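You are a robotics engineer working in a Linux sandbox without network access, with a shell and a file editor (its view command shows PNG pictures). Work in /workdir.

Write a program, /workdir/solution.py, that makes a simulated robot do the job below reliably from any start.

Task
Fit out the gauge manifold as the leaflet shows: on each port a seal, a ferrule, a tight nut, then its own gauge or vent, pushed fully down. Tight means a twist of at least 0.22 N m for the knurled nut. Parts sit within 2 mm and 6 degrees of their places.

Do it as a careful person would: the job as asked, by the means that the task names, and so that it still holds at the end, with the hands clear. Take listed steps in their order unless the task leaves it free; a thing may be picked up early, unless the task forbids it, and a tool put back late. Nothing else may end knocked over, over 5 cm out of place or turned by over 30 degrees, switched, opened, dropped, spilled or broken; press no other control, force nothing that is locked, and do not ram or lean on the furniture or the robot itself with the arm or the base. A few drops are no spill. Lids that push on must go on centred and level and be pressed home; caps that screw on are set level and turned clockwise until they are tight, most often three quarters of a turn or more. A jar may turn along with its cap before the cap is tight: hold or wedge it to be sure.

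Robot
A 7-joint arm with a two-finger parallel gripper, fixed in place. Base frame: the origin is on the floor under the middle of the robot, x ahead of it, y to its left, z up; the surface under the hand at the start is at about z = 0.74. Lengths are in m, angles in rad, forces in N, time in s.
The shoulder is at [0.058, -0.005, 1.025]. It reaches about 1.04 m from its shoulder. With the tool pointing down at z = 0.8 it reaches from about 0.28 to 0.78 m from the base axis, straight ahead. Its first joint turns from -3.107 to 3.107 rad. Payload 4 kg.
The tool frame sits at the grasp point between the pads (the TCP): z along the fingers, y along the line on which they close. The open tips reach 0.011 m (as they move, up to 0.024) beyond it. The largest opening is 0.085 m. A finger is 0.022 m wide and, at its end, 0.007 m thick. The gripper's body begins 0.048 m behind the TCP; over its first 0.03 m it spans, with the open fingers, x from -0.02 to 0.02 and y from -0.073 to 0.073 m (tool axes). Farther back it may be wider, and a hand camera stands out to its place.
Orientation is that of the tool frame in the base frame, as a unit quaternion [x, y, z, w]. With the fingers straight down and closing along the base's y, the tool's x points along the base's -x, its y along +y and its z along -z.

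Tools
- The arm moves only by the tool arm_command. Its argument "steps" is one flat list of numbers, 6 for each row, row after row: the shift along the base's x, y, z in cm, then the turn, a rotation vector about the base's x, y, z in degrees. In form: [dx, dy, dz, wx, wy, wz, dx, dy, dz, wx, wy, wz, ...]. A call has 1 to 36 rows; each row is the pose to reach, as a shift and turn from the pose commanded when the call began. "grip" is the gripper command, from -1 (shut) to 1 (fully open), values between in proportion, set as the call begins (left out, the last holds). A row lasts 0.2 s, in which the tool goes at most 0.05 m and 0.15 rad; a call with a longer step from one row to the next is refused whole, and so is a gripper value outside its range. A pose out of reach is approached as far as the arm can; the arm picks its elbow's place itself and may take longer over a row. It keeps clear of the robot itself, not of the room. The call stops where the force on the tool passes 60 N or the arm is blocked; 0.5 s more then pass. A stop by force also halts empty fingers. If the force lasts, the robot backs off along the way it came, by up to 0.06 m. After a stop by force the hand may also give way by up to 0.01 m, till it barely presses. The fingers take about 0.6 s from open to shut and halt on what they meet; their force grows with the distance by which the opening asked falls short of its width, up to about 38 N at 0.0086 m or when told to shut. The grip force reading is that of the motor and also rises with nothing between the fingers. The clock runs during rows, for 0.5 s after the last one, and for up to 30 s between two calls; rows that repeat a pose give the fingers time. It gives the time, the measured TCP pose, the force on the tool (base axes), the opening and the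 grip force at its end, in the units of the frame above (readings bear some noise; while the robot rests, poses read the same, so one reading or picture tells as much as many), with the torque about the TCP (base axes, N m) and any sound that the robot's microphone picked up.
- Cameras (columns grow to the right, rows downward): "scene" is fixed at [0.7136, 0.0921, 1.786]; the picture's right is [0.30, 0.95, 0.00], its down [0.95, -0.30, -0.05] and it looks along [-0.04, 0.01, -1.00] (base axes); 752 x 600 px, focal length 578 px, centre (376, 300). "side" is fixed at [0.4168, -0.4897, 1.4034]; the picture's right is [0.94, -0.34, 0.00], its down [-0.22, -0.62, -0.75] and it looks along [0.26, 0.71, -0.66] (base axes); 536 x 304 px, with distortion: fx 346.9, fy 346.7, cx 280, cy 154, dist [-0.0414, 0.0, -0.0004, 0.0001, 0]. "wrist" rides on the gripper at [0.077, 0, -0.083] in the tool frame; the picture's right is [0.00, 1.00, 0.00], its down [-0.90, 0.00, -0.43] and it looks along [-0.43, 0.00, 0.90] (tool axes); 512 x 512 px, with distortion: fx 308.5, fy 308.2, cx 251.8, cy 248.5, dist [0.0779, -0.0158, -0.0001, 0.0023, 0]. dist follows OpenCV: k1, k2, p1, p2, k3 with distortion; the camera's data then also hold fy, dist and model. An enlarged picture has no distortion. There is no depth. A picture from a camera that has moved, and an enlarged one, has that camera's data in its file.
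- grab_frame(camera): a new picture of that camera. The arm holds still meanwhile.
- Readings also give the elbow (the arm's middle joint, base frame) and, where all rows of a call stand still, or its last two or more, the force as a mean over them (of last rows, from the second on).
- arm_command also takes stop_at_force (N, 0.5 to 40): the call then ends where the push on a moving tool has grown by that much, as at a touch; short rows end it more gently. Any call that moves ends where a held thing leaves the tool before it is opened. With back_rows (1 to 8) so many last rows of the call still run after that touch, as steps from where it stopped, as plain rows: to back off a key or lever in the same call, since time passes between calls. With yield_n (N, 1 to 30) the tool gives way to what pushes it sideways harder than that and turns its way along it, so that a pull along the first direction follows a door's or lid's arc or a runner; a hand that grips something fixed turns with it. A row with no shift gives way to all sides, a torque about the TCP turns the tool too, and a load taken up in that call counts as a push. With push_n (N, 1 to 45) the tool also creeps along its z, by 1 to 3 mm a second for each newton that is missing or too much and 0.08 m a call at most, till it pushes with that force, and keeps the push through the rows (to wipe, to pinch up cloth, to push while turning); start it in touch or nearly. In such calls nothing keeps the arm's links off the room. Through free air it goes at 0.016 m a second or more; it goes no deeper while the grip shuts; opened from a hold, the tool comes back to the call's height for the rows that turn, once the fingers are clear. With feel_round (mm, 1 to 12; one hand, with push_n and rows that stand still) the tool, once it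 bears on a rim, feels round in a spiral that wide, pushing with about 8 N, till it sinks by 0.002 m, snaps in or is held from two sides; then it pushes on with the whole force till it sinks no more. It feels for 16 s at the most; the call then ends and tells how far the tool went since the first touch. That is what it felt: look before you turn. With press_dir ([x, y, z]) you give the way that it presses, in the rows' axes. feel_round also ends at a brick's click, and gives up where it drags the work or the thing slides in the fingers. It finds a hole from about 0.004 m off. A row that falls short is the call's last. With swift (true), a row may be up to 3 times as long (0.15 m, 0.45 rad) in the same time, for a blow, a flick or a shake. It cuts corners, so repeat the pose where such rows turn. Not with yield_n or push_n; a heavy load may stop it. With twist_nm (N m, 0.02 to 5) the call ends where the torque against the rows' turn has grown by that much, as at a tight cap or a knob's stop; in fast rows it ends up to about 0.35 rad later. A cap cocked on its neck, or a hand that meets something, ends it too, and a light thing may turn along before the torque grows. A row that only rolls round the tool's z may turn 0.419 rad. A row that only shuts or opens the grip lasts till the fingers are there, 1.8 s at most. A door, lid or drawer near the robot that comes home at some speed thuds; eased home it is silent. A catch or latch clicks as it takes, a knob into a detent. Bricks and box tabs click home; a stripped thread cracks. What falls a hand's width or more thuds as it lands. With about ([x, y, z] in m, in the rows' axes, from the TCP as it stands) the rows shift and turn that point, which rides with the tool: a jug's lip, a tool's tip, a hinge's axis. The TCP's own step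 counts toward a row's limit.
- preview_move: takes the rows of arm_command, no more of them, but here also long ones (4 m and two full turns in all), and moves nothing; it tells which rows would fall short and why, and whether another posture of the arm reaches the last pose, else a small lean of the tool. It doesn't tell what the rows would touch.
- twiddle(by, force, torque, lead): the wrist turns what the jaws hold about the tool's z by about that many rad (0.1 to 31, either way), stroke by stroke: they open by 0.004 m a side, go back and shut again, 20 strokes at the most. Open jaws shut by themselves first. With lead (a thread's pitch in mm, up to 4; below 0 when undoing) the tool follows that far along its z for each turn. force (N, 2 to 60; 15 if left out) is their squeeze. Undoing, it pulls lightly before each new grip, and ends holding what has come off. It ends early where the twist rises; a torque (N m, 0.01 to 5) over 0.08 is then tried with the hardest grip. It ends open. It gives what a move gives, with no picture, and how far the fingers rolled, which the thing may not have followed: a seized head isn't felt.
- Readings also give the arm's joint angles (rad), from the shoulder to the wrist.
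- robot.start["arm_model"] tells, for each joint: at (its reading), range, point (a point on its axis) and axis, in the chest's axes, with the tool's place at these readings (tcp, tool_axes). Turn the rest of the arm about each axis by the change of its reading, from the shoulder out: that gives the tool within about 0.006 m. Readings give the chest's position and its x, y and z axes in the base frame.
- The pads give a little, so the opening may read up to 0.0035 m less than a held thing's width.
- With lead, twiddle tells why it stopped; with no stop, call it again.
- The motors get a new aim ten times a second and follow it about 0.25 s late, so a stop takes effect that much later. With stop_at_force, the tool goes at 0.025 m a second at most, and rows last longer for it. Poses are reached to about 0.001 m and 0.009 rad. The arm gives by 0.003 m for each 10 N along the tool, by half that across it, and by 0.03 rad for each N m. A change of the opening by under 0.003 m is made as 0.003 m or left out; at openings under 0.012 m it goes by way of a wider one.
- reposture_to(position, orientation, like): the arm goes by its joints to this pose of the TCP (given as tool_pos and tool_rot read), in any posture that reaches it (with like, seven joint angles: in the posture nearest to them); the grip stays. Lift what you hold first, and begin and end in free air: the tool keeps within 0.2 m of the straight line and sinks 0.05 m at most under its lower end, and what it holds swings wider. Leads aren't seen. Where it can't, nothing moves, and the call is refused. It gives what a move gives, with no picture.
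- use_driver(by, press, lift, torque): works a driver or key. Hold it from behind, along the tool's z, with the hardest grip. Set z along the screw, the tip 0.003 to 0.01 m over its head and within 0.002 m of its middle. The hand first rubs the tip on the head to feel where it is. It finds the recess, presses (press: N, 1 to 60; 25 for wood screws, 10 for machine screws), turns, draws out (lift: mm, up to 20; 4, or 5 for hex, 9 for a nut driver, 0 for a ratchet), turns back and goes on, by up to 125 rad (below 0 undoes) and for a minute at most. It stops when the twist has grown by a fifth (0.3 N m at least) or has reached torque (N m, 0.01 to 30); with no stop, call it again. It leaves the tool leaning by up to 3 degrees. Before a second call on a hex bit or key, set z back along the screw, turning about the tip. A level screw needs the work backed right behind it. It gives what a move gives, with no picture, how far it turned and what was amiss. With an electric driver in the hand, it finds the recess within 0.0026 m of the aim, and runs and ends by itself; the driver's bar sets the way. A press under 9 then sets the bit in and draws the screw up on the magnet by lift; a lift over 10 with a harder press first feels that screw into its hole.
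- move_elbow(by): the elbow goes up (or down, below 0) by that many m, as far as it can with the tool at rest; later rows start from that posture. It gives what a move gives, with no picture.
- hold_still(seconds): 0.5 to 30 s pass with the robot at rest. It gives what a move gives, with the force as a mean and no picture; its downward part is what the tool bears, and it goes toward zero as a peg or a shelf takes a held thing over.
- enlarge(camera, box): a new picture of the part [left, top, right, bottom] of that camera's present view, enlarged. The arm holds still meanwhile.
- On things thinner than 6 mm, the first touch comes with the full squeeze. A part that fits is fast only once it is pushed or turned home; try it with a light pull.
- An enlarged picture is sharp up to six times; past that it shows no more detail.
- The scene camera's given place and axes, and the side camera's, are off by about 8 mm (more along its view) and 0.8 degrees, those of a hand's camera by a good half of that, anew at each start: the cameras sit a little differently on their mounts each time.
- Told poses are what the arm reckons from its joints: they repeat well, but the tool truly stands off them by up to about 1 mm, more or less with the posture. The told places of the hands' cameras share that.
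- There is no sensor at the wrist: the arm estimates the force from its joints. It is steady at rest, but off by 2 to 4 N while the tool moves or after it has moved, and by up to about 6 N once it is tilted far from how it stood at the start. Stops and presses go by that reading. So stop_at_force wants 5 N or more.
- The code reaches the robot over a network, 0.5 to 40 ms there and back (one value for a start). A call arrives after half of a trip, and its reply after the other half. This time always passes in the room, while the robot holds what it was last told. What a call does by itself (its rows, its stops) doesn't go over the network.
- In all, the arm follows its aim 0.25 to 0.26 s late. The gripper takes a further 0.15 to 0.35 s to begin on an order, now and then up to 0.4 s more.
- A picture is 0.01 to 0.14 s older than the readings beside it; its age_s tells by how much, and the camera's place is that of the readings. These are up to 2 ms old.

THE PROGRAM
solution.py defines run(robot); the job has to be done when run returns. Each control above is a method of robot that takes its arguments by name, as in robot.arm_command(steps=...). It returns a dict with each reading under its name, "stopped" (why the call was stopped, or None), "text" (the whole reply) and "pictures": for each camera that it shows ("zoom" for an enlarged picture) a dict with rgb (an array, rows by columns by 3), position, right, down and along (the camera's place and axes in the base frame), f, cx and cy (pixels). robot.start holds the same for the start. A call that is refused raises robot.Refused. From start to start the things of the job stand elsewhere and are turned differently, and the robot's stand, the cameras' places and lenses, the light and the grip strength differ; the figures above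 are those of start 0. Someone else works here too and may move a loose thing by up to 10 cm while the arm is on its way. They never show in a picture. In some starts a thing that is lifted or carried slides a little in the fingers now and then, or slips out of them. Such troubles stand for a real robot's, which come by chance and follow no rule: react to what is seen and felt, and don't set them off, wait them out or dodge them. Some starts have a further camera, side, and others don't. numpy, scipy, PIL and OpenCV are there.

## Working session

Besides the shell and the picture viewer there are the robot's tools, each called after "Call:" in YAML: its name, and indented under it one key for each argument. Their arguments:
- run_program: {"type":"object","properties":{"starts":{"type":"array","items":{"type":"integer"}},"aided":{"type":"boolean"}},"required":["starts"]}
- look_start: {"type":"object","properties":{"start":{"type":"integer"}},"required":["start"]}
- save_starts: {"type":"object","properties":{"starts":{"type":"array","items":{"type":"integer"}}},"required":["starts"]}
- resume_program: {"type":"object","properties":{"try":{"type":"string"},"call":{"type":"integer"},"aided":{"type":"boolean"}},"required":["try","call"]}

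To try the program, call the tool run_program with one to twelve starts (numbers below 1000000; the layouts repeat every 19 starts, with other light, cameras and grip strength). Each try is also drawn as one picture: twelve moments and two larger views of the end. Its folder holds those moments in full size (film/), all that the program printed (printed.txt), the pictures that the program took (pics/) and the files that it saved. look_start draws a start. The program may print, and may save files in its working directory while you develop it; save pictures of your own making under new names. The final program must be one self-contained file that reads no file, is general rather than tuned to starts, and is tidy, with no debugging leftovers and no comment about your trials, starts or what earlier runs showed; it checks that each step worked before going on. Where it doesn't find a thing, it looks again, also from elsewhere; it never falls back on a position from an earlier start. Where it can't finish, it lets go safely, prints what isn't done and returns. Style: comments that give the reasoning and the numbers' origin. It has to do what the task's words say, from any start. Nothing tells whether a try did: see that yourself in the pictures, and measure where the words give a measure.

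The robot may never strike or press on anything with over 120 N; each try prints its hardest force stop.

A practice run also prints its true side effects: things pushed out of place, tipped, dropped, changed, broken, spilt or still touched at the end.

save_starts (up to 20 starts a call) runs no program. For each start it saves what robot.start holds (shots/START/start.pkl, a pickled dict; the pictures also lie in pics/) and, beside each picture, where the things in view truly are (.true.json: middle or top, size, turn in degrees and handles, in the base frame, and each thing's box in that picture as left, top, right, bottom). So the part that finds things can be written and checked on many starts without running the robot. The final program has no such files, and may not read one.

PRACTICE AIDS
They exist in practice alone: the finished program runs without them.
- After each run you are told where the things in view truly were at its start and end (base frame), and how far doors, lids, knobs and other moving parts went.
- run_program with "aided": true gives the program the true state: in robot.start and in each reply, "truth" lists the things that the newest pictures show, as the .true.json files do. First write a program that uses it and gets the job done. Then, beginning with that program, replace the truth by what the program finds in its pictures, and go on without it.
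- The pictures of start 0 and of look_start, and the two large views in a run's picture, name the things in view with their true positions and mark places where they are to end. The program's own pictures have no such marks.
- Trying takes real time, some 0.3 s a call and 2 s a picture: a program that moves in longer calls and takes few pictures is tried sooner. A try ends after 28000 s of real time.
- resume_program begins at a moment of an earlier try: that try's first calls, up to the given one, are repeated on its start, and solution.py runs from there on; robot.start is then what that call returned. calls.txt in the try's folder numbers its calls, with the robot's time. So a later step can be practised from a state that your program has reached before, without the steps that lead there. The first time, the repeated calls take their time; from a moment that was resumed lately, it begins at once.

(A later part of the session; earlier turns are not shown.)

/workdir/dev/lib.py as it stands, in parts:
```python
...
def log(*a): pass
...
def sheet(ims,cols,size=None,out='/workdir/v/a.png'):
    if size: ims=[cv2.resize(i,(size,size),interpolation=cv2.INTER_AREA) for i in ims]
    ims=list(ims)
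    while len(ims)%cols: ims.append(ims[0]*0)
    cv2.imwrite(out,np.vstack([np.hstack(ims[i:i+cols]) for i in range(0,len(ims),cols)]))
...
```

```bash
cd /workdir; sed -n 300,600p dev/src/f_job.py; cat dev/src/rec.py dev/src/x9.py dev/src/x10.py
```

```text
        self.held = None
        self.withdraw()

    def press_in(self, goal):
        """Lowers the held part to its place. A ring that lands on the rim stays 3 mm high, and then
        feels for the hole. A gauge need only be 10 mm into its nut: let go, it lines itself up."""
        arm, gauge = self.arm, self.held in GAUGES
        # Going on past its place by 3 mm, the arm's give presses it with 10 N.
        self.descend(goal.shifted(-UP * 3 * MM), slow=0.04 if gauge else 0.012, pace=1.5 * MM if gauge else MM)
        log('short', (arm.pose.p[2] - goal.p[2]) * 1000) #DEV
        allowed = (20 if gauge else 2.2) * MM
        if self.holding() and arm.pose.p[2] - goal.p[2] > allowed:
            stopped = arm.feel_round(3 * MM, 10)
            log('feel', (arm.pose.p - goal.p) * 1000, stopped) #DEV
        if not self.holding() or arm.pose.p[2] - goal.p[2] > allowed or gap(arm.pose.p, goal.p) > 5 * MM:
            raise Trouble(f"the {self.held.name} does not go in")

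    def put(self, port):
        """Sets the held part on the port."""
        shape = self.held
        seat = self.seat(shape, port)
        self.look_over(self.approach(seat, [port]).hover)
        self.check_hold()
        seat = seat.shifted(self.port_offset(port))
        seat = seat.shifted(globals().get('OFFSET', np.zeros(3)) @ self.arm.pose.R.T) #DEV
        approach = self.approach(seat, [port])
        self.come_down(approach)
        if shape is SEAL:
            self.descend(approach.goal)
        else:
            self.press_in(approach.goal)
        self.bench.fitted[port].append(shape)
        self.let_go()

    def set_aside(self, seat):
        """Sets the held part down on the mat."""
        self.travel(self.approach(seat, []).hover)
        self.check_hold()
        approach = self.approach(seat, [])
        self.come_down(approach)
        self.descend(approach.goal.shifted(-UP * MM))
        self.bench.things.append(Thing(self.held, seat))
        self.let_go()

    def free_hand(self):
        """Sets down what the hand holds, wherever there is room."""
        for lying in (False, True)[:1 + (self.held in GAUGES)]:
            for seat in self.bench.free_seats(self.held, lying):
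                if best_approach(self.bench, self.held, seat, self.hold, [], self.arm.pose):
                    return self.set_aside(seat)
        raise Trouble(f"there is no room to set the {self.held.name} down")

    def make_room(self, works, wanted=()):
        """Sets aside the one loose thing without which `works(ignore)` holds; failing that, the
        wanted part itself, to be taken anew from a better place."""
        bench = self.bench
        near = lambda thing: min(gap(thing.middle, point) for point in [*bench.ports, *(w.middle for w in wanted)])
        others = sorted((thing for thing in bench.things if thing not in wanted and near(thing) < 0.2), key=near)
        for thing in itertools.chain((other for other in others if works([other])), wanted):
            for lying in (False, True)[:1 + (not thing.upright)]:
                for seat in bench.free_seats(thing.shape, lying):
                    if gap(seat.p, thing.pose.p) > 0.03 and best_plan(bench, [thing], seat, [], self.arm.pose):
                        log('set aside', thing.shape.name, thing.middle, seat.p, lying) #DEV
                        self.take(thing.shape, seat, near=thing.middle)
                        return self.set_aside(seat)
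        raise Trouble("no room can be made")

    def lay_flat(self, thing):
        """A seal that is cocked in a port or stands on edge is pinched by its faces, stood on
        free mat, and pushed over with the side of a finger."""
        arm, bench = self.arm, self.bench
        bench.things.remove(thing)
        self.view_from(thing.middle, 0.19, 0, 20)
        pose = dark_ring(arm.look(thing.middle, 0.04), thing.middle, MAT_RGB[1])
        picks = pose and [best_approach(bench, SEAL, pose, pinch_hold(side), range(len(bench.ports)), arm.pose) for side in (-1, 1)]
        seats = bench.free_seats(NUT, False)
        if not (pose and any(picks) and seats):
            raise Trouble("the seal can't be laid flat")
        pick = min(filter(None, picks), key=lambda approach: approach.cost)
        self.travel(pick.hover, grip=arm.grip_value(open_width(SEAL)))
        self.come_down(pick)
        self.descend(pick.goal, slow=4 * MM)
        arm.grip(0)
        log('pinch', arm.width, arm.reply['gripper_force'], np.array(arm.reply['ft_force'])) #DEV
        self.withdraw()
        goal = Pose(seats[0].p + UP * (SEAL.radius + 2 * MM + tip_length(0)), attitude(bearing(seats[0].p)))
        self.travel(goal.shifted(UP * 0.02))
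        self.descend(goal)
        arm.grip(open_width(SEAL))
        arm.move(goal.shifted(goal.R[:, 1] * (open_width(SEAL) / 2 + SEAL.radius)), 0.006)
        self.look_about(seats[0].p)

    # ---- checking a port

    def inspect(self, shape, port):
        """Looks down on the port; tells whether the part is home there. A ring that lies askew
        counts as loose again."""
        bench = self.bench
        home = Pose.level(bench.ports[port] + UP * SEAT[shape])
        self.view_from(home(UP * shape.height), 0.19, 0, 20)
        view = self.arm.look(home(UP * shape.height), 0.04)
        pose = find_on_port(view, shape, home)
        dbg(view, shape, pose or home, 1.0, home) #DEV
        log('inspect', shape.name, pose and (pose.p - home.p) * 1000) #DEV
        if pose and shape in GAUGES:
            return self.push_down(np.append(pose.p[:2], home.p[2] + shape.height))
        if pose and np.linalg.norm(pose.p - home.p) < 1.5 * MM:
            return True
        bench.fitted[port].remove(shape)
        if pose:
            on_rim = Pose.level(np.append(pose.p[:2], bench.ports[port][2] + PORT.height + MM))
            bench.things.append(Thing(shape, pose if shape is SEAL else on_rim))
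        return False

    def push_down(self, top):
        """Pushes on a gauge with the shut fingers; tells whether they bear where its top should be."""
        arm = self.arm
        goal = Pose(top + UP * tip_length(0), attitude(bearing(top)))
        above = goal.shifted(UP * 0.04)
        self.travel(above, grip=-1)
        self.retreat = [above, above]
        self.descend(goal.shifted(-UP * 6 * MM), slow=0.024, pace=1.5 * MM, force=15)
        log('push', (arm.pose.p[2] - goal.p[2]) * 1000) #DEV
        if arm.pose.p[2] - goal.p[2] > 2 * MM:
            arm.feel_round(2 * MM, 30)
            log('push felt', (arm.pose.p - goal.p) * 1000, arm.reply['stopped']) #DEV
        down = abs(arm.pose.p[2] - goal.p[2]) < 2 * MM
        self.withdraw()
        return down

    # ---- the nuts

    def screw(self, stroke, angle):
        """Rolls the fingers round the nut by at least so many degrees, stroke by stroke."""
        arm = self.arm
        every = 4 if stroke[0].axis[2] < -0.999 else 1   # a row that only rolls may turn 24 degrees
        forth = [pose.shifted(-UP * PITCH * i * STROKE_STEP / 360) for i, pose in enumerate(stroke)]
        for _ in range(0, angle, (len(stroke) - 1) * STROKE_STEP):
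            arm.grip(0)
            self.expect_free(arm.follow(forth[::every] + forth[-1:]))
            log('stroke', (len(stroke) - 1) * STROKE_STEP, 'M', arm.reply["moment"][2], 'w', arm.width, arm.reply['gripper_force'], np.array(arm.reply['ft_force'])) #DEV
            arm.grip(open_width(NUT))
            self.expect_free(arm.follow(stroke[::-every] + stroke[:1]))

    def nut_height(self, home):
        """How far the nut stands over its place; the camera sees it at a slant between the fingers."""
        view = self.arm.look(home(UP * NUT.height), 0.034)
        pose, score = fit_shape(view, NUT, home, [slide(UP, 0.5 * MM, 16), slide(self.arm.pose.R[:, 1], 0.4 * MM, 3)])
        log('nut height', (pose.p - home.p) * 1000, score, [(t['centre'][2], t['yaw']) for t in REC.last.get('truth') or [] if 'nut' in t['name'] and gap(np.array(t['centre']), home.p) < 0.01]) #DEV
        dbg(view, NUT, pose, 1.0, home) #DEV
        if score < CLEAR:
            raise Trouble("the nut is not on its port")
        return pose.p[2] - home.p[2]

    def tighten(self, port):
        """The nut runs down by 5.5 mm in four to five turns. The twist that the arm reads is too
        noisy to stop by, but under the hardest grip the pads slip only at 0.3 to 0.6 N m. So the
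        nut is tight when it is down and 400 degrees, worth 1.6 mm, have hardly sunk it further."""
        arm, bench = self.arm, self.bench
        home = Pose.level(bench.ports[port] + UP * NUT_HOME)
        stroke = nut_stroke(bench, home.p, [port])
        if stroke is None:
            return self.make_room(lambda ignore: nut_stroke(bench, home.p, [port, *ignore]))
        above = stroke[0].shifted(UP * straight_rise(NUT))
        hover = raised(above, self.spheres(), bench.table + CRUISE + 0.01)
        self.travel(hover, grip=arm.grip_value(open_width(NUT)))
        self.come_down(Approach(0, hover, above, stroke[0]))
        self.expect_free(self.descend(stroke[0], slow=0, force=12))
        height = self.nut_height(home)
        for angle in (1200, 400, 400, 400, 400, 400):
            self.screw(stroke, angle)
            before, height = height, self.nut_height(home)
            if before - height < 0.6 * MM:
                break
        self.withdraw()
        log('tight', before - height < 0.6 * MM and height < 2 * MM) #DEV
        return before - height < 0.6 * MM and height < 2 * MM

    # ---- the whole

    def recover(self, set_down):
        """After trouble: gets clear, and looks what has become of things round about."""
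        arm = self.arm
        if self.held and not self.holding():
            arm.grip(max(arm.width + 6 * MM, open_width(self.held)))
            self.held = None
        if self.retreat:
            with suppress(Trouble):
                self.withdraw()
        if np.abs(arm.joints - posture(arm.pose)).max() > 1.3:   # the arm has wound itself up
            log('unwind', arm.joints.round(2), posture(arm.pose).round(2)) #DEV
            arm.move(raised(arm.pose, self.spheres(), self.bench.table + 0.25))
            self.go_home(bearing(self.bench.manifold.p))
        if self.held and set_down:
            self.free_hand()
        if not self.held:
            self.look_about(arm.pose.p)

    def fit_part(self, shape, port):
        """One try at fitting a part; tells whether it is home."""
        bench, seat = self.bench, self.seat(shape, port)
        if self.held not in (None, shape):
            self.free_hand()
        if self.held is None:
            # A part that has slipped out and is nowhere to be seen may have fallen onto the port.
            if shape not in bench.fitted[port] and len(bench.loose(shape)) < bench.wanted(shape):
                bench.fitted[port].append(shape)
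            if shape in bench.fitted[port] and self.inspect(shape, port):
                return True
            if shape in bench.fitted[port]:
                return False
            for thing in bench.loose(SEAL):
                if not thing.upright:
                    return self.lay_flat(thing)
            askew = any(gap(thing.middle, seat.p) < 0.02 for thing in bench.loose(shape))
            try:
                self.take(shape, seat, [port], seat.p if askew else None)
            except NoRoom:
                return self.make_room(lambda ignore: best_plan(bench, bench.loose(shape), seat, [port, *ignore], self.arm.pose), bench.loose(shape))
        self.put(port)
        return self.inspect(shape, port)

    def do(self, step, port):
        """Tries a step till it has worked, if those before it on this port have."""
        log('=====', getattr(step, 'name', step), port); checkpoint(self) #DEV
        if any((earlier, port) not in self.done for earlier in STEPS[port][:STEPS[port].index(step)]):
            return
        searches = 0
        for tries in range(4 if step is TIGHTEN else 8):
            try:
                if (step, port) in self.done or (self.tighten(port) if step is TIGHTEN else self.fit_part(step, port)):
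                    return self.done.add((step, port))
            except (Trouble, self.robot.Refused) as trouble:
                log('TROUBLE', trouble) #DEV
                # A part that twice fails to go in is set down, to be taken afresh.
                with suppress(Trouble, self.robot.Refused):
                    self.recover(set_down=tries % 2 or isinstance(trouble, NoRoom))
                searches += isinstance(trouble, Lost)
                if searches == 2:
                    return

    def next_gauge(self, ports):
        """The easiest gauge goes first, which clears the way for the others."""
        def cost(port):
            things = self.bench.loose(GAUGES[port])
            plan = things and best_plan(self.bench, things, self.seat(GAUGES[port], port), [port], self.arm.pose)
            return plan.cost if plan else np.inf

        return min(ports, key=cost)

    def work(self):
        if self.bench is None: #DEV1
            self.find_bench()
            if not any(self.calibrate() for _ in range(3)):
                raise Trouble("the ports are not seen clearly")
            self.survey()
        ports = list(range(len(GAUGES)))
        for steps in ([SEAL], [FERRULE], [NUT, TIGHTEN]):
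            for port, step in itertools.product(ports, steps):
                self.do(step, port)
        while ports:
            port = self.next_gauge(ports)
            ports.remove(port)
            self.do(GAUGES[port], port)

    def leave(self):
        """Empties the hand and takes it well clear."""
        if self.held:
            self.recover(set_down=True)
        if self.bench:
            self.travel(raised(self.arm.pose, self.spheres(), self.bench.table + 0.25))


def run(robot):
    fitter = Fitter(robot)
    if 'STATE' in globals(): restore(fitter) #DEV
    for stage in (fitter.work, fitter.leave):
        try:
            stage()
        except (Trouble, robot.Refused) as trouble:
            print("Stopped:", trouble)
    for port, steps in enumerate(STEPS):
        left = [getattr(step, "name", step) for step in steps if (step, port) not in fitter.done]
        if left:
            print(f"Not done on port {port + 1} from the end cap:", ", ".join(left))

# ---- development only: record every call
_LOG=None
def log(*a):
    global _LOG
    if _LOG is None: _LOG=open('log.txt','w')
    print('[%d]'%REC.n,*[('%.4g'%x if isinstance(x,(float,np.floating)) else x) for x in a],file=_LOG,flush=True)
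import pickle as _pk, time as _tm, traceback as _tb
class _Rec:
    def __init__(s, robot):
        s._r = robot; s.start = robot.start; s.Refused = robot.Refused; s.n = 0; s.t0=_tm.time()
        s.f = open('rec.pkl', 'wb'); s._put('start', {}, robot.start)
    def _put(s, name, kw, o):
        o = dict(o)
        if o.get('pictures'):
            pics = {}
            for k, p in o['pictures'].items():
                fn = None
                if name in ('start', 'enlarge', 'grab_frame'):
                    fn = 'p%04d_%s.jpg' % (s.n, k)
                    cv2.imwrite(fn, np.ascontiguousarray(p['rgb'][:, :, ::-1]), [cv2.IMWRITE_JPEG_QUALITY, 96, cv2.IMWRITE_JPEG_SAMPLING_FACTOR, cv2.IMWRITE_JPEG_SAMPLING_FACTOR_444])
                pics[k] = dict(p, rgb=fn)
            o['pictures'] = pics
        _pk.dump((name, kw, o), s.f); s.f.flush()
    def __getattr__(s, name):
        fn = getattr(s._r, name)
        def call(**kw):
            s.n += 1
            try: o = fn(**kw)
            except s.Refused as e:
                s._put(name, kw, {'refused': str(e)}); raise
            s._put(name, kw, o); s.last = o; return o
        return call
_run = run
def run(robot):
    global REC
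    REC = _Rec(robot)
    np.set_printoptions(precision=4, suppress=True, linewidth=200)
    if 'STATE' in globals():
        REC.start = robot.hold_still(seconds=0.5)
    _run(REC)
    print('calls', REC.n, 'wall %.0f' % (_tm.time() - REC.t0))
def true_hold(shape, part):
    m = part(UP * shape.height / 2)
    T = [t for t in REC.last.get('truth') or [] if shape.name in t['name'] and np.linalg.norm(np.array(t['centre']) - m) < 0.03]
    return T and 'TRUE %s tilt %s' % (((part.local(T[0]['centre']) - UP * shape.height / 2) * 1000).round(1), T[0]['tilt'])
def dbg(view, shape, pose, stretch=1.0, nominal=None):
    with open('fits.pkl', 'ab') as f: _pk.dump((REC.n, shape.name, _pl(pose), _pl(nominal), _pl(view.camera), cv2.imencode('.png', view.unseen)[1], view.gain), f)
    im = view.rgb[:, :, ::-1].copy(); im[view.unseen > 0] //= 2
    for u in view.pixels(pose(shape.edges(pose.local(view.camera.p) / stretch)[0] * stretch)): cv2.circle(im, (int(round(u[0])), int(round(u[1]))), 1, (0, 0, 255), -1)
    cv2.putText(im, str(REC.n), (5, 30), 0, 1, (255, 255, 255), 2)
    cv2.imwrite('d%04d.jpg' % REC.n, im)
def _pl(p): return None if p is None else (p.p.tolist(), p.R.tolist())
def checkpoint(f):
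    b = f.bench
    open('state_%04d.txt' % REC.n, 'w').write(repr(dict(mount=f.arm.mount.tolist(), gain=f.arm.gain.tolist(), poses=[_pl(p) for p in (b.manifold, b.rack, b.board, b.leaflet)],
        things=[(t.shape.name, _pl(t.pose), float(t.score)) for t in b.things], fitted=[[s.name for s in x] for x in b.fitted], done=[(getattr(s, 'name', s), p) for s, p in f.done], spots=b.spots.round(4).tolist())))
def restore(f):
    P = lambda p: p and Pose(np.array(p[0]), np.array(p[1])); N = {s.name: s for s in RINGS + GAUGES}
    f.arm.mount = np.array(STATE['mount']); f.arm.gain = np.array(STATE['gain']); m, *rest = map(P, STATE['poses'])
    b = f.bench = Bench(m); b.rack, b.board, b.leaflet = rest
    b.things = [Thing(N[n], P(p), s) for n, p, s in STATE['things']]; b.fitted = [[N[n] for n in x] for x in STATE['fitted']]
    f.done = {(N.get(s, TIGHTEN), p) for s, p in STATE['done']}; b.spots = np.array(STATE.get('spots', b.spots))
    return f
def run(robot):
    f = restore(Fitter(robot))
    f.arm.grip(0.04); f.arm.move(raised(f.arm.pose, f.spheres(), 0.9))
    f.bench.fitted[1].append(SEAL); f.inspect(SEAL, 1)
    for thing in f.bench.loose(SEAL):
        if not thing.upright: f.lay_flat(thing)
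    f.bench.things = [t for t in f.bench.things if t.shape is not SEAL or not f.bench.on_board(t.middle)]
    f.take(SEAL, f.seat(SEAL, 1), [1]); f.put(1); f.inspect(SEAL, 1)
def run(robot):
    f = Fitter(robot); arm = f.arm
    f.find_bench(); any(f.calibrate() for _ in range(3)); f.survey(); bench = f.bench
    if gap(bench.loose(COLD_CATHODE)[0].middle, SHOULDER) > 0.85 and robot.start['truth'] and int(robot.start['pictures']['scene']['rgb'].shape[0]) and FAR(bench):
        checkpoint(f)
        f.take(COLD_CATHODE, f.seat(COLD_CATHODE, 1), [1]); log('took', arm.joints.round(2), posture(arm.pose).round(2))
        goal = f.approach(f.seat(COLD_CATHODE, 1), [1]).hover; a = arm.pose
        for share in (0.15, 0.3, 0.6, 1):
            arm.follow(rows_between(arm.pose, between(a, goal, share), between)); log('part', arm.reply['time_s'], arm.joints.round(2), posture(arm.pose).round(2), (arm.pose.p - between(a, goal, share).p) * 1000)
        return
    rng = np.random.default_rng(int(robot.start['pictures']['scene']['rgb'].sum()))
    for shape in (SEAL,) * 4 + (FERRULE, NUT) * 4:
        try:
            bench.things = [t for t in bench.things]
            f.take(shape, f.seat(shape, 1), [1])
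            on = bench.board.p + rng.uniform(-0.04, 0.04, 3) if shape is SEAL and rng.random() < 0.7 else bench.manifold([rng.uniform(-0.22, 0.2), rng.uniform(-0.05, 0.13), 0])
            tilt = rng.choice([0, 0, 30, 60, 70]) * DEG
            for t in (tilt, 45 * DEG, 30 * DEG, 0):
                goal = raised(Pose(np.append(on[:2], 0.8), attitude(bearing(on) + rng.uniform(-0.5, 0.5), t)), f.spheres(), bench.table + CRUISE)
                if strain(goal) < 1.2: break
            f.travel(goal); arm.grip(0.08); f.held = None; robot.hold_still(seconds=1.5)
            old = [t.middle for t in bench.loose(shape)] + f.__dict__.setdefault('gone', [])
            for where in (on, bench.manifold.p):
                f.view_from(np.append(where[:2], bench.table), 0.36, 0, 22); arm.look()
                T = [t for t in REC.last['truth'] if shape.name in t['name'] and 'board' not in t['name'] and all(np.linalg.norm(np.array(t['centre']) - o) > 0.005 for o in old) and t['centre'][2] > 0.7]
                if T: break
            if T:
                c = np.array(T[0]['centre']); f.gone.append(c); checkpoint(f)
                aim = c + rng.uniform(-0.006, 0.006, 3)
                f.view_from(aim, 0.19, 0, 20); arm.look(aim, 0.06); log('FALLEN', shape.name, T[0], 'aim', aim.tolist())
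            else: log('LOST', shape.name)
        except Trouble as t:
            log('TROUBLE', t)
            with suppress(Trouble): f.recover(True)
def FAR(bench): return bench.loose(COLD_CATHODE)[0].middle[1] > 0.55
```

```bash
cd /workdir; cat runs/035_start38/log.txt | cut -c1-260 | tail -30; cat runs/035_start38/printed.txt | tail -20; echo; cat runs/035_start36/log.txt | cut -c1-400 | tail; cat runs/035_start36/printed.txt | tail -5
```

```text
[3] travel 0.125 err [ 0.6785  0.3837 -0.975 ] q [ 0.34  0.49 -0.04  1.33  0.03  0.88 -0.02] [ 0.37  0.49  0.    1.33 -0.    0.89  0.  ]
[6] travel 0.125 err [-0.1413 -0.2358 -0.6592] q [ 0.34  0.62 -0.04  1.57  0.04  0.52 -0.03] [ 0.37  0.62  0.    1.56 -0.    0.53  0.  ]
[9] travel 0.125 err [ 0.1906 -0.4781 -0.2922] q [ 0.03  1.1  -0.57  0.61  0.16  1.52  1.61] [ 0.18  1.05  0.    0.62 -0.34  1.54  1.79]
[12] travel 0.125 err [-0.0346  0.2611 -0.2922] q [ 0.58  0.97  0.34  0.82  0.07  1.42 -1.7 ] [ 0.46  0.96  0.    0.81  0.34  1.45 -1.83]
[15] travel 0.125 err [ 0.393  -0.0653  0.37  ] q [ 0.24  0.94 -0.02  0.76  0.02  1.44 -0.52] [ 0.24  0.94  0.    0.76  0.    1.44 -0.51]
[18] travel 0.125 err [-0.1305 -0.1593  0.449 ] q [-0.74  0.83 -0.82  1.68 -0.12  0.48  1.23] [-0.26  0.66  0.    1.7  -1.02  0.77  1.93]
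[20] cal [   1.49   -0.34    1.38    8.01    2.18    7.85  684.74  159.08  740.03 1567.89] miss [-0.1 -0.   0.  -0.   0.  -0.1  0.2 -0.2  0.1 -0.   0.   0.  -0.1  0.1 -0.2 -0.2  0.3  0.   0.1  0.1 -0.2  0.4 -0.5  0. ]
[21] travel 0.125 err [-0.1974 -0.0609  0.5613] q [-0.36  0.15 -0.24  1.78  0.07  0.59 -0.06] [-0.14  0.14  0.    1.8  -0.    0.58  0.  ]
[23] ridges [(82, -0.05), (172, 2.49)]
[23] board 1.26
[24] travel 0.125 err [-0.2185  0.0249 -0.7677] q [-0.04  0.25 -0.38  1.49  0.16  0.87 -0.12] [ 0.25  0.22  0.    1.5  -0.    0.86  0.  ]
[26] travel 0.125 err [-0.1975  0.5826 -0.1387] q [ 0.36  0.51 -0.45  1.31  0.38  0.75 -0.26] [ 0.63  0.47  0.    1.33 -0.    0.72  0.  ]
[27] rack 1.19 [0.6942 0.4591 0.74  ]
[27] leaflet 0.837 [0.8715 0.1007 0.74  ] -78.17
[27] things nut(0.574 -0.137 1.50) nut(0.778 0.028 1.50) nut(0.785 0.149 1.50) nut(0.580 0.080 0.81) ferrule(0.510 0.061 1.42) ferrule(0.728 0.135 0.74) seal(0.681 -0.120 1.33) seal(0.688 -0.061 1.31) seal(0.740 -0.129 1.31) seal(0.747 -0.069 1.28)
[27] things nut(0.574 -0.137 1.50) vent fi(0.814 0.395 0.89) thermoc(0.635 0.290 0.74) thermal(0.585 0.205 0.83) nut(0.581 0.083 1.50) nut(0.786 0.149 1.50) nut(0.777 0.028 1.50) ferrule(0.572 0.436 1.39) ferrule(0.554 0.274 1.38) ferrule(0.511 0.061 1.35) fer
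[27] things nut(0.574 -0.137 1.50) thermoc(0.635 0.290 0.74) thermal(0.585 0.205 0.83) nut(0.581 0.083 1.50) nut(0.777 0.028 1.50) ferrule(0.511 0.061 1.35) seal(0.740 -0.126 1.36) seal(0.747 -0.068 1.34) seal(0.681 -0.119 1.34) seal(0.688 -0.060 1.33) vent fi
[27] plan cold cathode gauge [0.7953 0.5611 0.795 ] tilt 50 higher 0 room 43.36 47 cost 2.259
[28] travel 0.125 err [-0.2249  0.1531 -0.1561] q [ 0.86  1.12  0.08  0.65  0.65  0.76 -1.01] [ 0.84  1.12  0.    0.65  0.75  0.77 -1.05]
[29] things nut(0.574 -0.137 1.50) thermoc(0.635 0.290 0.74) thermal(0.585 0.205 0.83) nut(0.581 0.083 1.50) nut(0.777 0.028 1.50) ferrule(0.511 0.061 1.35) seal(0.740 -0.126 1.36) seal(0.747 -0.068 1.34) seal(0.681 -0.119 1.34) seal(0.688 -0.060 1.33) vent fi
[29] plan cold cathode gauge [0.7953 0.5609 0.795 ] tilt 50 higher 0 room 43.22 47 cost 2.171
[31] measure cold cathode gauge [0.7957 0.5608 0.74  ] [ 0.3125 -0.0469  0.    ] 4.018 0.9736
[32] descend [ 0.0369 -0.2058  0.2439] [-0.4 -2.6  0.1] 
[33] grip 0.0501 30.9 [-0.4 -2.2  0.4]
[34] resync [  0.0688  -1.6367 -11.6561]
[35] STOP [ 0.1688  1.4633 13.8439] 26 [ 0.86  1.1   0.07  0.65  0.66  0.76 -1.02] [ 0.84  1.1   0.    0.65  0.74  0.77 -1.05] [0.4, -3.2, -3.7] time_s: 63.7
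tool_pos: [0.7511, 0.5545, 0.9622]
tool_rot: [0.901, 0.07
  File "<frozen runpy>", line 88, in _run_code
  File "solution.py", line 1789, in run
    _run(REC)
    ~~~~^^^^^
  File "solution.py", line 1719, in run
    f.take(COLD_CATHODE, f.seat(COLD_CATHODE, 1), [1]); log('took', arm.joints.round(2), posture(arm.pose).round(2))
    ~~~~~~^^^^^^^^^^^^^^^^^^^^^^^^^^^^^^^^^^^^^^^^^^^^
  File "solution.py", line 1356, in take
    self.withdraw()
    ~~~~~~~~~~~~~^^
  File "solution.py", line 1365, in withdraw
    self.expect_free(self.arm.follow(rows_between(self.arm.pose, above, straight, self.stride(0.015))
    ~~~~~~~~~~~~~~~~^^^^^^^^^^^^^^^^^^^^^^^^^^^^^^^^^^^^^^^^^^^^^^^^^^^^^^^^^^^^^^^^^^^^^^^^^^^^^^^^^
                                     + rows_between(above, hover, straight, self.stride(0.03))))
                                     ^^^^^^^^^^^^^^^^^^^^^^^^^^^^^^^^^^^^^^^^^^^^^^^^^^^^^^^^^^^
  File "solution.py", line 1193, in expect_free
    raise Trouble(stopped)
<run_path>.Trouble: the arm fell short

[21] travel 0.125 err [ 0.4471  0.1516 -0.0767] q [-0.7  -0.02 -0.34  1.96 -0.03  0.57  0.03] [-0.35 -0.03  0.    1.98 -0.    0.57  0.  ]
[23] ridges [(104, -0.06), (-166, 2.34)]
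[23] board 1.257
[24] travel 0.125 err [ 0.3299 -0.0506 -0.4058] q [-0.45 -0.04 -0.53  1.79 -0.05  0.83  0.05] [ 0.11 -0.05  0.    1.81  0.    0.83 -0.  ]
[26] travel 0.125 err [-0.0849  0.4457 -0.2767] q [-0.02  0.22 -0.74  1.76  0.34  0.61 -0.29] [0.6  0.15 0.   1.78 0.   0.58 0.  ]
[27] rack 1.177 [0.5954 0.3585 0.74  ]
[27] leaflet 0.6644 [0.7375 0.0846 0.74  ] -94.12
[27] things nut(0.502 -0.323 1.50) nut(0.761 -0.245 1.50) nut(0.408 -0.124 1.50) ferrule(0.445 -0.052 1.35) ferrule(0.678 0.028 1.26) ferrule(0.652 0.105 1.26) seal(0.545 -0.189 1.32) seal(0.618 -0.232 1.29) seal(0.604 -0.174 1.28) seal(0.559 -0.246 1.27)
[27] things vent fi(0.443 0.144 0.90) thermoc(0.669 0.263 0.74) nut(0.761 -0.246 1.50) nut(0.676 0.199 1.50) nut(0.408 -0.121 1.24) nut(0.503 -0.321 0.99) ferrule(0.534 0.051 1.34) ferrule(0.651 0.106 1.30) ferrule(0.445 -0.051 1.30) ferrule(0.679 0.029 1.25) seal(0.545 -0.186 1.36) seal(0.604 -0.172 1.34) seal(0.618 -0.230 1.33) seal(0.559 -0.244 1.32)
[27] things nut(0.761 -0.246 1.50) nut(0.408 -0.121 1.24) nut(0.503 -0.321 0.99) ferrule(0.534 0.051 1.34) ferrule(0.445 -0.051 1.30) seal(0.545 -0.186 1.36) seal(0.604 -0.172 1.34) seal(0.618 -0.230 1.33) seal(0.559 -0.244 1.32) vent fi(0.442 0.144 0.92) thermoc(0.668 0.263 0.77) thermal(0.484 0.489 0.81) nut(0.676 0.200 1.50) ferrule(0.678 0.031 1.35) ferrule(0.651 0.106 1.30)
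    ~~~~^^^^^
  File "solution.py", line 1717, in run
    if gap(bench.loose(COLD_CATHODE)[0].middle, SHOULDER) > 0.85 and robot.start['truth'] and int(robot.start['pictures']['scene']['rgb'].shape[0]) and FAR(bench):
           ~~~~~~~~~~~~~~~~~~~~~~~~~^^^
IndexError: list index out of range
```

```bash
cd /workdir; cat dev/lib.py dev/t9.py dev/t12.py dev/calls.py dev/ds.py dev/drops.py dev/sum.py dev/b.sh dev/r.sh dev/ed.py dev/lg.sh
```

```text
import sys,json,time,pickle,glob,os
def log(*a): pass
def src(*names): return ''.join(open('/workdir/dev/src/%s.py'%n).read() for n in names)
import numpy as np, cv2
np.set_printoptions(precision=3,suppress=True,linewidth=200)
def recs(d):
    out=[]; f=open(f'/workdir/runs/{d}/rec.pkl','rb')
    while True:
        try: n,kw,o=pickle.load(f)
        except EOFError: break
        for p in (o.get('pictures') or {}).values():
            if isinstance(p['rgb'],str): p['rgb']=cv2.imread(f'/workdir/runs/{d}/'+p['rgb'])[:,:,::-1]
            elif p['rgb'] is not None: p['rgb']=cv2.imdecode(p['rgb'],1)
        out.append((n,kw,o))
    return out
def truth(i): return json.load(open(f'/workdir/shots/{i%19}/pics/000_scene.true.json'))['things']
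def dots(im,v,P,col=(0,0,255),r=1):
    for u in v.pixels(P): cv2.circle(im,(int(round(u[0])),int(round(u[1]))),r,col,-1) if r else cv2.rectangle(im,(int(round(u[0])),int(round(u[1]))),(int(round(u[0])),int(round(u[1]))),col)
def bgr(v): return v.rgb[:,:,::-1].copy()
def sheet(ims,cols,size=None,out='/workdir/v/a.png'):
    if size: ims=[cv2.resize(i,(size,size),interpolation=cv2.INTER_AREA) for i in ims]
    ims=list(ims)
    while len(ims)%cols: ims.append(ims[0]*0)
    cv2.imwrite(out,np.vstack([np.hstack(ims[i:i+cols]) for i in range(0,len(ims),cols)]))
PAL=np.array([(142,130,68),(255,255,255),(0,0,0),(0,220,255),(0,0,255),(255,0,0),(0,200,0),(255,0,255),(90,90,90)],np.uint8)
def bench_of(G, path):
    S=eval(open(path).read()); P=lambda p: p and G['Pose'](np.array(p[0]), np.array(p[1])); N={s.name:s for s in G['RINGS']+G['GAUGES']}
    m,*rest=map(P,S['poses']); b=G['Bench'](m); b.rack,b.board,b.leaflet=rest
    b.things=[G['Thing'](N[n],P(p),s) for n,p,s in S['things']]; b.fitted=[[N[n] for n in x] for x in S['fitted']]; b.spots=np.array(S.get('spots',b.spots))
    return b,np.array(S['mount'])
import sys; sys.path.insert(0,'dev')
from lib import *
exec(src('a_head','b_vision'))
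P=lambda p: p and Pose(np.array(p[0]),np.array(p[1]))
def fits(run):
    f=open(f'runs/{run}/fits.pkl','rb'); out=[]
    while True:
        try: out.append(pickle.load(f))
        except EOFError: return out
N={s.name:s for s in RINGS+GAUGES+(PORT,)}
if __name__=='__main__':
    R=recs('029_start1'); ims=[]
    for n,name,pose,nom,cam,unseen,gain in fits('029_start1'):
        if name in ('thermocouple gauge','vent fitting') and n in (444,449,484,489):
            v=View(R[n][2]['pictures']['zoom']); v.camera=P(cam)
            im=(255*(bgr(v)/255.)**0.6).astype(np.uint8); im=cv2.resize(im,None,fx=1.5,fy=1.5,interpolation=cv2.INTER_CUBIC)
            s=N[name]; q=P(nom) if n in (449,489) else P(pose)
            for u in v.pixels(q(s.edges(q.local(v.camera.p))[0])): cv2.circle(im,(int(round(u[0]*1.5+.25)),int(round(u[1]*1.5+.25))),1,(0,0,255),-1)
            ims.append(im[:,im.shape[1]//4:-im.shape[1]//4]); print(n,name,im.shape)
    sheet(ims,len(ims))
import sys; sys.path.insert(0,'dev')
from lib import *
exec(src('a_head','b_vision','c_world','d_arm'))
from multiprocessing import Pool
def wides(run):
    R=recs(run); states=sorted(glob.glob(f'runs/{run}/state_*.txt')); last=None
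    for i,(n,kw,o) in enumerate(R):
        if 'tool_pos' in o and o['tool_pos'] is not None: last=o
        if n!='enlarge' or kw['box']!=[0,0,512,512] or i<20 or not states: continue
        st=[s for s in states if int(s[-8:-4])<=i] or states[:1]
        b,mount=bench_of(globals(),st[-1]); v=View(o['pictures']['zoom'],mount)
        pose=Pose(np.array(last['tool_pos']),Rotation.from_quat(last['tool_rot']).as_matrix())
        for body in hand_bodies(last['width']+2*MM): v.cover(pose(body))
        yield i,b,v,o.get('truth') or []
def one(run):
    out=[]; sc={}
    for i,b,v,T in wides(run):
        b.rack=b.rack and follow_square(v,RACK_LOOK,b.rack); b.board=b.board and follow_square(v,BOARD_LOOK,b.board)
        for t in b.spot(v):
            ok=[x for x in T if t.shape.name in x['name'] and 'board' not in x['name'] and gap(np.array(x['centre']),t.middle)<0.015 and (x.get('tilt',0)<45)==t.upright]
            if ok: sc.setdefault(t.shape.name+('' if t.upright else ' lying'),[]).append(float(t.score))
            else: out.append('%s %d FALSE %s%s %s %.2f | %s'%(run,i,t.shape.name,'' if t.upright else ' LYING',t.middle,t.score,[(x['name'],x['centre'],x.get('tilt')) for x in T if gap(np.array(x['centre']),t.middle)<0.05]))
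    return out,sc
if __name__=='__main__':
    runs=[r[5:] for a in sys.argv[1:] for r in sorted(glob.glob(f'runs/{a}*')) if os.path.exists(r+'/rec.pkl')]; S={}
    for out,sc in Pool(2).map(one,runs):
        for l in out: print(l[:230])
        for k,x in sc.items(): S.setdefault(k,[]).extend(x)
    for k,x in S.items(): print(k,len(x),np.percentile(x,[0,2,10,50,90]))
import sys; sys.path.insert(0,'dev')
from drops import *
R=light(sys.argv[1])
for i in range(int(sys.argv[2]),int(sys.argv[3])+1):
    n,kw,o=R[i]
    if n=='enlarge': print(i,n); continue
    st=np.array(kw.get('steps',[0]*6)).reshape(-1,6)
    print(i,n,len(st),st[-1].round(1),{k:v for k,v in kw.items() if k not in('steps','like','orientation')},'t',o.get('time_s'),o.get('tool_pos'),'w',o.get('width'),'F',o.get('ft_force'),'q',np.round(o.get('joint angles',0),2),(o.get('stopped') or o.get('refused') or '')[:60])
    if len(sys.argv)>4: print(st.round(2)); print(o['text'][-500:])
import sys; sys.path.insert(0,'dev')
from lib import *
d=sys.argv[1]; a,b=int(sys.argv[2]),int(sys.argv[3]); size=int(sys.argv[4]) if len(sys.argv)>4 else 240
fs=[f for f in sorted(glob.glob(f'runs/{d}/d*.jpg')) if a<=int(f[-8:-4])<=b]
sheet([cv2.imread(f) for f in fs],min(len(fs),1200//size),size)
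import sys; sys.path.insert(0,'dev')
import pickle,glob,os,numpy as np,re
np.set_printoptions(precision=3,suppress=True,linewidth=200)
def light(d):
    out=[]; f=open(f'/workdir/runs/{d}/rec.pkl','rb')
    while True:
        try: out.append(pickle.load(f))
        except EOFError: return out
if __name__=='__main__':
  for run in [r[5:] for a in sys.argv[1:] for r in sorted(glob.glob(f'runs/{a}*')) if os.path.exists(r+'/rec.pkl')]:
    R=light(run)
    for i,(n,kw,o) in enumerate(R):
        if o.get('stopped') and 'left the tool' in o['stopped']:
            g=max(j for j in range(i) if R[j][0]=='arm_command' and 'grip' in R[j][1] and len(R[j][1]['steps'])==6)
            p0=np.array(R[g][2]['tool_pos'])
            name=[m for m in re.findall(r'\[(\d+)\] measure (\w+)',open(f'runs/{run}/log.txt').read()) if int(m[0])<=i][-1][1]
            def T(j): return [t for t in R[j][2].get('truth') or [] if name in t['name'] and 'board' not in t['name'] and not (name=='thermal' and 'couple' in t['name'])]
            before=[np.array(t['centre']) for j in range(max(0,g-40),g) for t in T(j) if np.linalg.norm(np.array(t['centre'])-p0)>0.06]
            print(run,i,name,'t %.1f'%(o['time_s']-R[g][2]['time_s']),'calls',i-g,'from',p0,'to',np.array(o['tool_pos']),'w',R[g][2]['width'],R[g][2]['gripper_force'],'->',o['width'],o['stopped'][:17])
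            seen=None
            for j in range(i,min(i+9,len(R))):
                now=[(t['centre'],t.get('tilt')) for t in T(j) if all(np.linalg.norm(b-t['centre'])>0.003 for b in before)]
                if now and now!=seen: print('      ',j,now); seen=now
import sys,re,glob
for d in sorted(glob.glob(f'/workdir/runs/{sys.argv[1]}_*'),key=lambda s:int(s.split('start')[1])):
    try: L=open(d+'/log.txt').read().split('\n')
    except: continue
    P=open(d+'/printed.txt').read().strip().split('\n')
    print('##',d.split('/')[-1],'|'.join(P[-3:])[-200:],'grip',max([float(l.split()[3]) for l in L if '] grip' in l] or [0]))
    step=''
    for l in L:
        if '=====' in l: step=l.split('=====')[1]
        elif 'TROUBLE' in l or 'set aside' in l or 'push felt' in l or '] feel' in l or 'tight False' in l or 'tight None' in l or re.search('inspect .* None',l): print('  ',step,l[:110])
#!/bin/bash
/workdir/dev/build.sh a_head b_vision c_world d_arm e_plan f_job "$@" rec; python3 -m pyflakes /workdir/solution.py 2>/dev/null; python3 -c "exec(open('/workdir/solution.py').read())"
#!/bin/bash
# r.sh statefile [extra sources]
st=$1; shift; /workdir/dev/b.sh "$@"; echo "STATE = $(cat $st)" >> /workdir/solution.py
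def sub(p,a,b):
    p='/workdir/dev/src/'+p+'.py'; s=open(p).read(); assert s.count(a)==1,(p,a,s.count(a)); open(p,'w').write(s.replace(a,b))
def span(p,a,z,b):
    p='/workdir/dev/src/'+p+'.py'; s=open(p).read(); assert s.count(a)==1,(p,a,s.count(a)); i=s.index(a); j=s.index(z,i) if z else len(s); open(p,'w').write(s[:i]+b+s[j:])
#!/bin/bash
# lg.sh RUN a b [width]
awk -v a=$2 -v b=$3 '{n=substr($1,2,length($1)-2)+0; if(n>=a&&n<=b) print}' /workdir/runs/$1/log.txt | grep -v "\] travel\|\] things\|\] stroke" | cut -c1-${4:-200}
```

```bash
cd /workdir; python3 dev/calls.py 035_start38 28 35 x | cut -c1-300 | tail -80
```

```text
tool_pos: [0.7871, 0.5591, 0.8256]
tool_rot: [0.904, 0.079, 0.419, -0.036]
ft_force: [-0.4, -2.6, 0.1]
moment: [0.36, 0.18, 0.23]
width: 0.0661
gripper_force: 0.1
joint angles: [0.829, 1.372, 0.113, 0.463, 0.637, 0.684, -1.044]
elbow: [0.343, 0.3008, 1.1071]
joints allow a turn about the tool's z of: [2.094, -4.189]
chest position: [-0.0001, -0.0, 1.0248]
chest axes: [[1.0, 0.0, 0.0], [0.0, 1.0, 0.0], [0.0, 0.0, 1.0]]
33 arm_command 1 [0 0 0 0 0 0] {'grip': -0.03529411764705881} t 56.3 [0.787, 0.5593, 0.8257] w 0.0501 F [-0.4, -2.2, 0.4] q [ 0.83  1.37  0.12  0.46  0.64  0.68 -1.04] 
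[[0 0 0 0 0 0]]
time_s: 56.3
tool_pos: [0.787, 0.5593, 0.8257]
tool_rot: [0.904, 0.079, 0.419, -0.036]
ft_force: [-0.4, -2.2, 0.4]
mean force: [-0.39, -2.39, 0.25]
moment: [0.38, 0.12, 0.23]
width: 0.0501
gripper_force: 30.9
joint angles: [0.829, 1.372, 0.115, 0.463, 0.637, 0.684, -1.044]
elbow: [0.343, 0.3008, 1.1071]
joints allow a turn about the tool's z of: [2.094, -4.189]
chest position: [-0.0001, -0.0, 1.0248]
chest axes: [[1.0, 0.0, 0.0], [0.0, 1.0, 0.0], [0.0, 0.0, 1.0]]
34 arm_command 26 [-3.6 -0.6 12.3  0.  -0.1  0. ] {} t 62.0 [0.751, 0.5514, 0.9367] w 0.0501 F [-0.2, -2.0, -6.1] q [ 0.87  1.13  0.11  0.66  0.62  0.74 -1.01] 
[[-0.01  0.    0.25 -0.06  0.15 -0.02]
 [-0.    0.    0.81 -0.05  0.12 -0.02]
 [-0.    0.    1.36 -0.04  0.09 -0.01]
 [-0.    0.    1.92 -0.02  0.05 -0.01]
 [-0.    0.    2.48 -0.01  0.02 -0.  ]
 [-0.    0.    3.04  0.   -0.01  0.  ]
 [-0.    0.    3.6   0.02 -0.04  0.01]
 [ 0.    0.    4.15  0.03 -0.07  0.01]
 [ 0.    0.    4.49  0.04 -0.09  0.01]
 [-0.1  -0.01  4.7   0.04 -0.09  0.01]
 [-0.34 -0.06  5.22  0.04 -0.09  0.01]
 [-0.58 -0.1   5.74  0.04 -0.09  0.01]
 [-0.82 -0.14  6.26  0.04 -0.09  0.01]
 [-1.06 -0.18  6.78  0.04 -0.09  0.01]
 [-1.3  -0.22  7.3   0.04 -0.09  0.01]
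 [-1.54 -0.26  7.82  0.04 -0.09  0.01]
 [-1.78 -0.31  8.34  0.04 -0.09  0.01]
 [-2.02 -0.35  8.86  0.04 -0.09  0.01]
 [-2.26 -0.39  9.38  0.04 -0.09  0.01]
 [-2.5  -0.43  9.9   0.04 -0.09  0.01]
 [-2.75 -0.47 10.42  0.04 -0.09  0.01]
 [-2.99 -0.51 10.94  0.04 -0.09  0.01]
 [-3.23 -0.56 11.46  0.04 -0.09  0.01]
 [-3.47 -0.6  11.98  0.04 -0.09  0.01]
 [-3.61 -0.62 12.29  0.04 -0.09  0.01]
 [-3.61 -0.62 12.29  0.04 -0.09  0.01]]
time_s: 62.0
tool_pos: [0.751, 0.5514, 0.9367]
tool_rot: [0.905, 0.08, 0.417, -0.033]
ft_force: [-0.2, -2.0, -6.1]
moment: [0.25, 0.01, 0.11]
width: 0.0501
gripper_force: 31.0
joint angles: [0.867, 1.127, 0.108, 0.658, 0.623, 0.744, -1.011]
elbow: [0.3101, 0.2872, 1.2051]
joints allow a turn about the tool's z of: [2.269, -4.189]
chest position: [0.0001, 0.0001, 1.0248]
chest axes: [[1.0, 0.0, -0.0002], [0.0, 1.0, -0.0001], [0.0002, 0.0001, 1.0]]
35 arm_command 2 [-0.   0.2  1.2  0.5 -0.5  0.1] {} t 63.7 [0.7511, 0.5545, 0.9622] w 0.0501 F [0.4, -3.2, -3.7] q [ 0.86  1.1   0.07  0.65  0.66  0.76 -1.02] 
[[-0.01  0.16  1.17  0.49 -0.48  0.08]
 [-0.01  0.16  1.17  0.49 -0.48  0.08]]
time_s: 63.7
tool_pos: [0.7511, 0.5545, 0.9622]
tool_rot: [0.901, 0.077, 0.425, -0.042]
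ft_force: [0.4, -3.2, -3.7]
moment: [0.32, 0.22, 0.35]
width: 0.0501
gripper_force: 30.8
joint angles: [0.86, 1.1, 0.073, 0.653, 0.661, 0.756, -1.021]
elbow: [0.3091, 0.281, 1.2149]
joints allow a turn about the tool's z of: [2.269, -4.189]
chest position: [-0.0, 0.0001, 1.0248]
chest axes: [[1.0, 0.0, -0.0001], [0.0, 1.0, -0.0001], [0.0001, 0.0001, 1.0]]
```

```bash
cd /workdir; grep -h "FALLEN\|LOST\|TROUBLE" runs/035_start3{0,2,3,4,5,9}/log.txt | cut -c1-250 | head -5; cat > dev/t14.py <<'E'
import sys,re; sys.path.insert(0,'dev')
from lib import *
from drops import light
def fallen():
    out=[]
    for run in sorted(glob.glob('runs/035_start*')):
        run=run[5:]
        for l in open(f'runs/{run}/log.txt'):
            m=re.match(r'\[(\d+)\] FALLEN (\w+) (\{.*\}) aim (.*)',l)
            if m: out.append((run,int(m[1]),m[2],eval(m[3]),np.array(eval(m[4]))))
    return out
if __name__=='__main__':
    ims=[]
    for k,(run,n,name,T,aim) in enumerate(fallen()):
        print(k,run,n,name,T['centre'],T.get('tilt'),T.get('yaw'))
        im=cv2.imread(f'runs/{run}/p{n:04d}_zoom.jpg'); im=cv2.resize(im,(200,200),interpolation=cv2.INTER_AREA); cv2.putText(im,'%d %s %s'%(k,name[:3],T.get('tilt')),(3,14),0,.45,(0,0,255),1); ims.append(im)
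    sheet(ims,8)
E
python3 dev/t14.py; grep -c LOST runs/035_start3*/log.txt; grep TROUBLE runs/035_start3*/log.txt
```

```text
[41] FALLEN seal {'name': 'rubber seal', 'centre': [0.595, -0.147, 0.756], 'size': [0.028, 0.028, 0.004], 'yaw': -144.0, 'tilt': 43, 'foot_top_z': [0.741, 0.771]} aim [0.5907026721215466, -0.14363118668644057, 0.7500489320804847]
[55] LOST seal
[59] TROUBLE the seal is not where it was seen
[66] TROUBLE the seal is not where it was seen
[83] FALLEN ferrule {'name': 'brass ferrule', 'centre': [0.67, 0.289, 0.753], 'size': [0.028, 0.028, 0.01], 'yaw': 122.0, 'tilt': 90, 'foot_top_z': [0.736, 0.77]} aim [0.6759759190880265, 0.28598037110039387, 0.7562224228044703]
0 035_start30 41 seal [0.595, -0.147, 0.756] 43 -144.0
1 035_start30 83 ferrule [0.67, 0.289, 0.753] 90 122.0
2 035_start30 97 nut [0.482, -0.101, 0.749] 0 -35.0
3 035_start30 111 ferrule [0.727, 0.01, 0.745] 0 135.0
4 035_start30 146 nut [0.505, 0.132, 0.749] 0 -121.0
5 035_start30 162 ferrule [0.493, 0.081, 0.745] 0 142.0
6 035_start30 176 nut [0.604, 0.296, 0.749] 0 -31.0
7 035_start32 41 seal [0.699, -0.124, 0.748] 0 -102.0
8 035_start33 41 seal [0.632, -0.157, 0.748] 0 -134.0
9 035_start39 41 seal [0.547, 0.317, 0.742] 0 58.0
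10 035_start39 85 ferrule [0.674, -0.051, 0.751] 0 82.0
11 035_start39 113 ferrule [0.506, 0.114, 0.745] 0 -103.0
runs/035_start30/log.txt:2
runs/035_start32/log.txt:10
runs/035_start33/log.txt:10
runs/035_start34/log.txt:10
runs/035_start35/log.txt:12
runs/035_start36/log.txt:0
runs/035_start38/log.txt:0
runs/035_start39/log.txt:6
runs/035_start30/log.txt:[59] TROUBLE the seal is not where it was seen
runs/035_start30/log.txt:[66] TROUBLE the seal is not where it was seen
runs/035_start30/log.txt:[115] TROUBLE the nut is not where it was seen
runs/035_start32/log.txt:[79] TROUBLE the fingers missed the seal
runs/035_start33/log.txt:[75] TROUBLE the fingers missed the seal
runs/035_start34/log.txt:[159] TROUBLE the nut is not where it was seen
runs/035_start34/log.txt:[183] TROUBLE stopped in row 9: the held thing left the tool; the commanded pose is now the measured one
runs/035_start39/log.txt:[48] TROUBLE stopped in row 8: the held thing left the tool; the commanded pose is now the measured one
runs/035_start39/log.txt:[57] TROUBLE the fingers missed the seal
runs/035_start39/log.txt:[67] TROUBLE the fingers missed the seal
```

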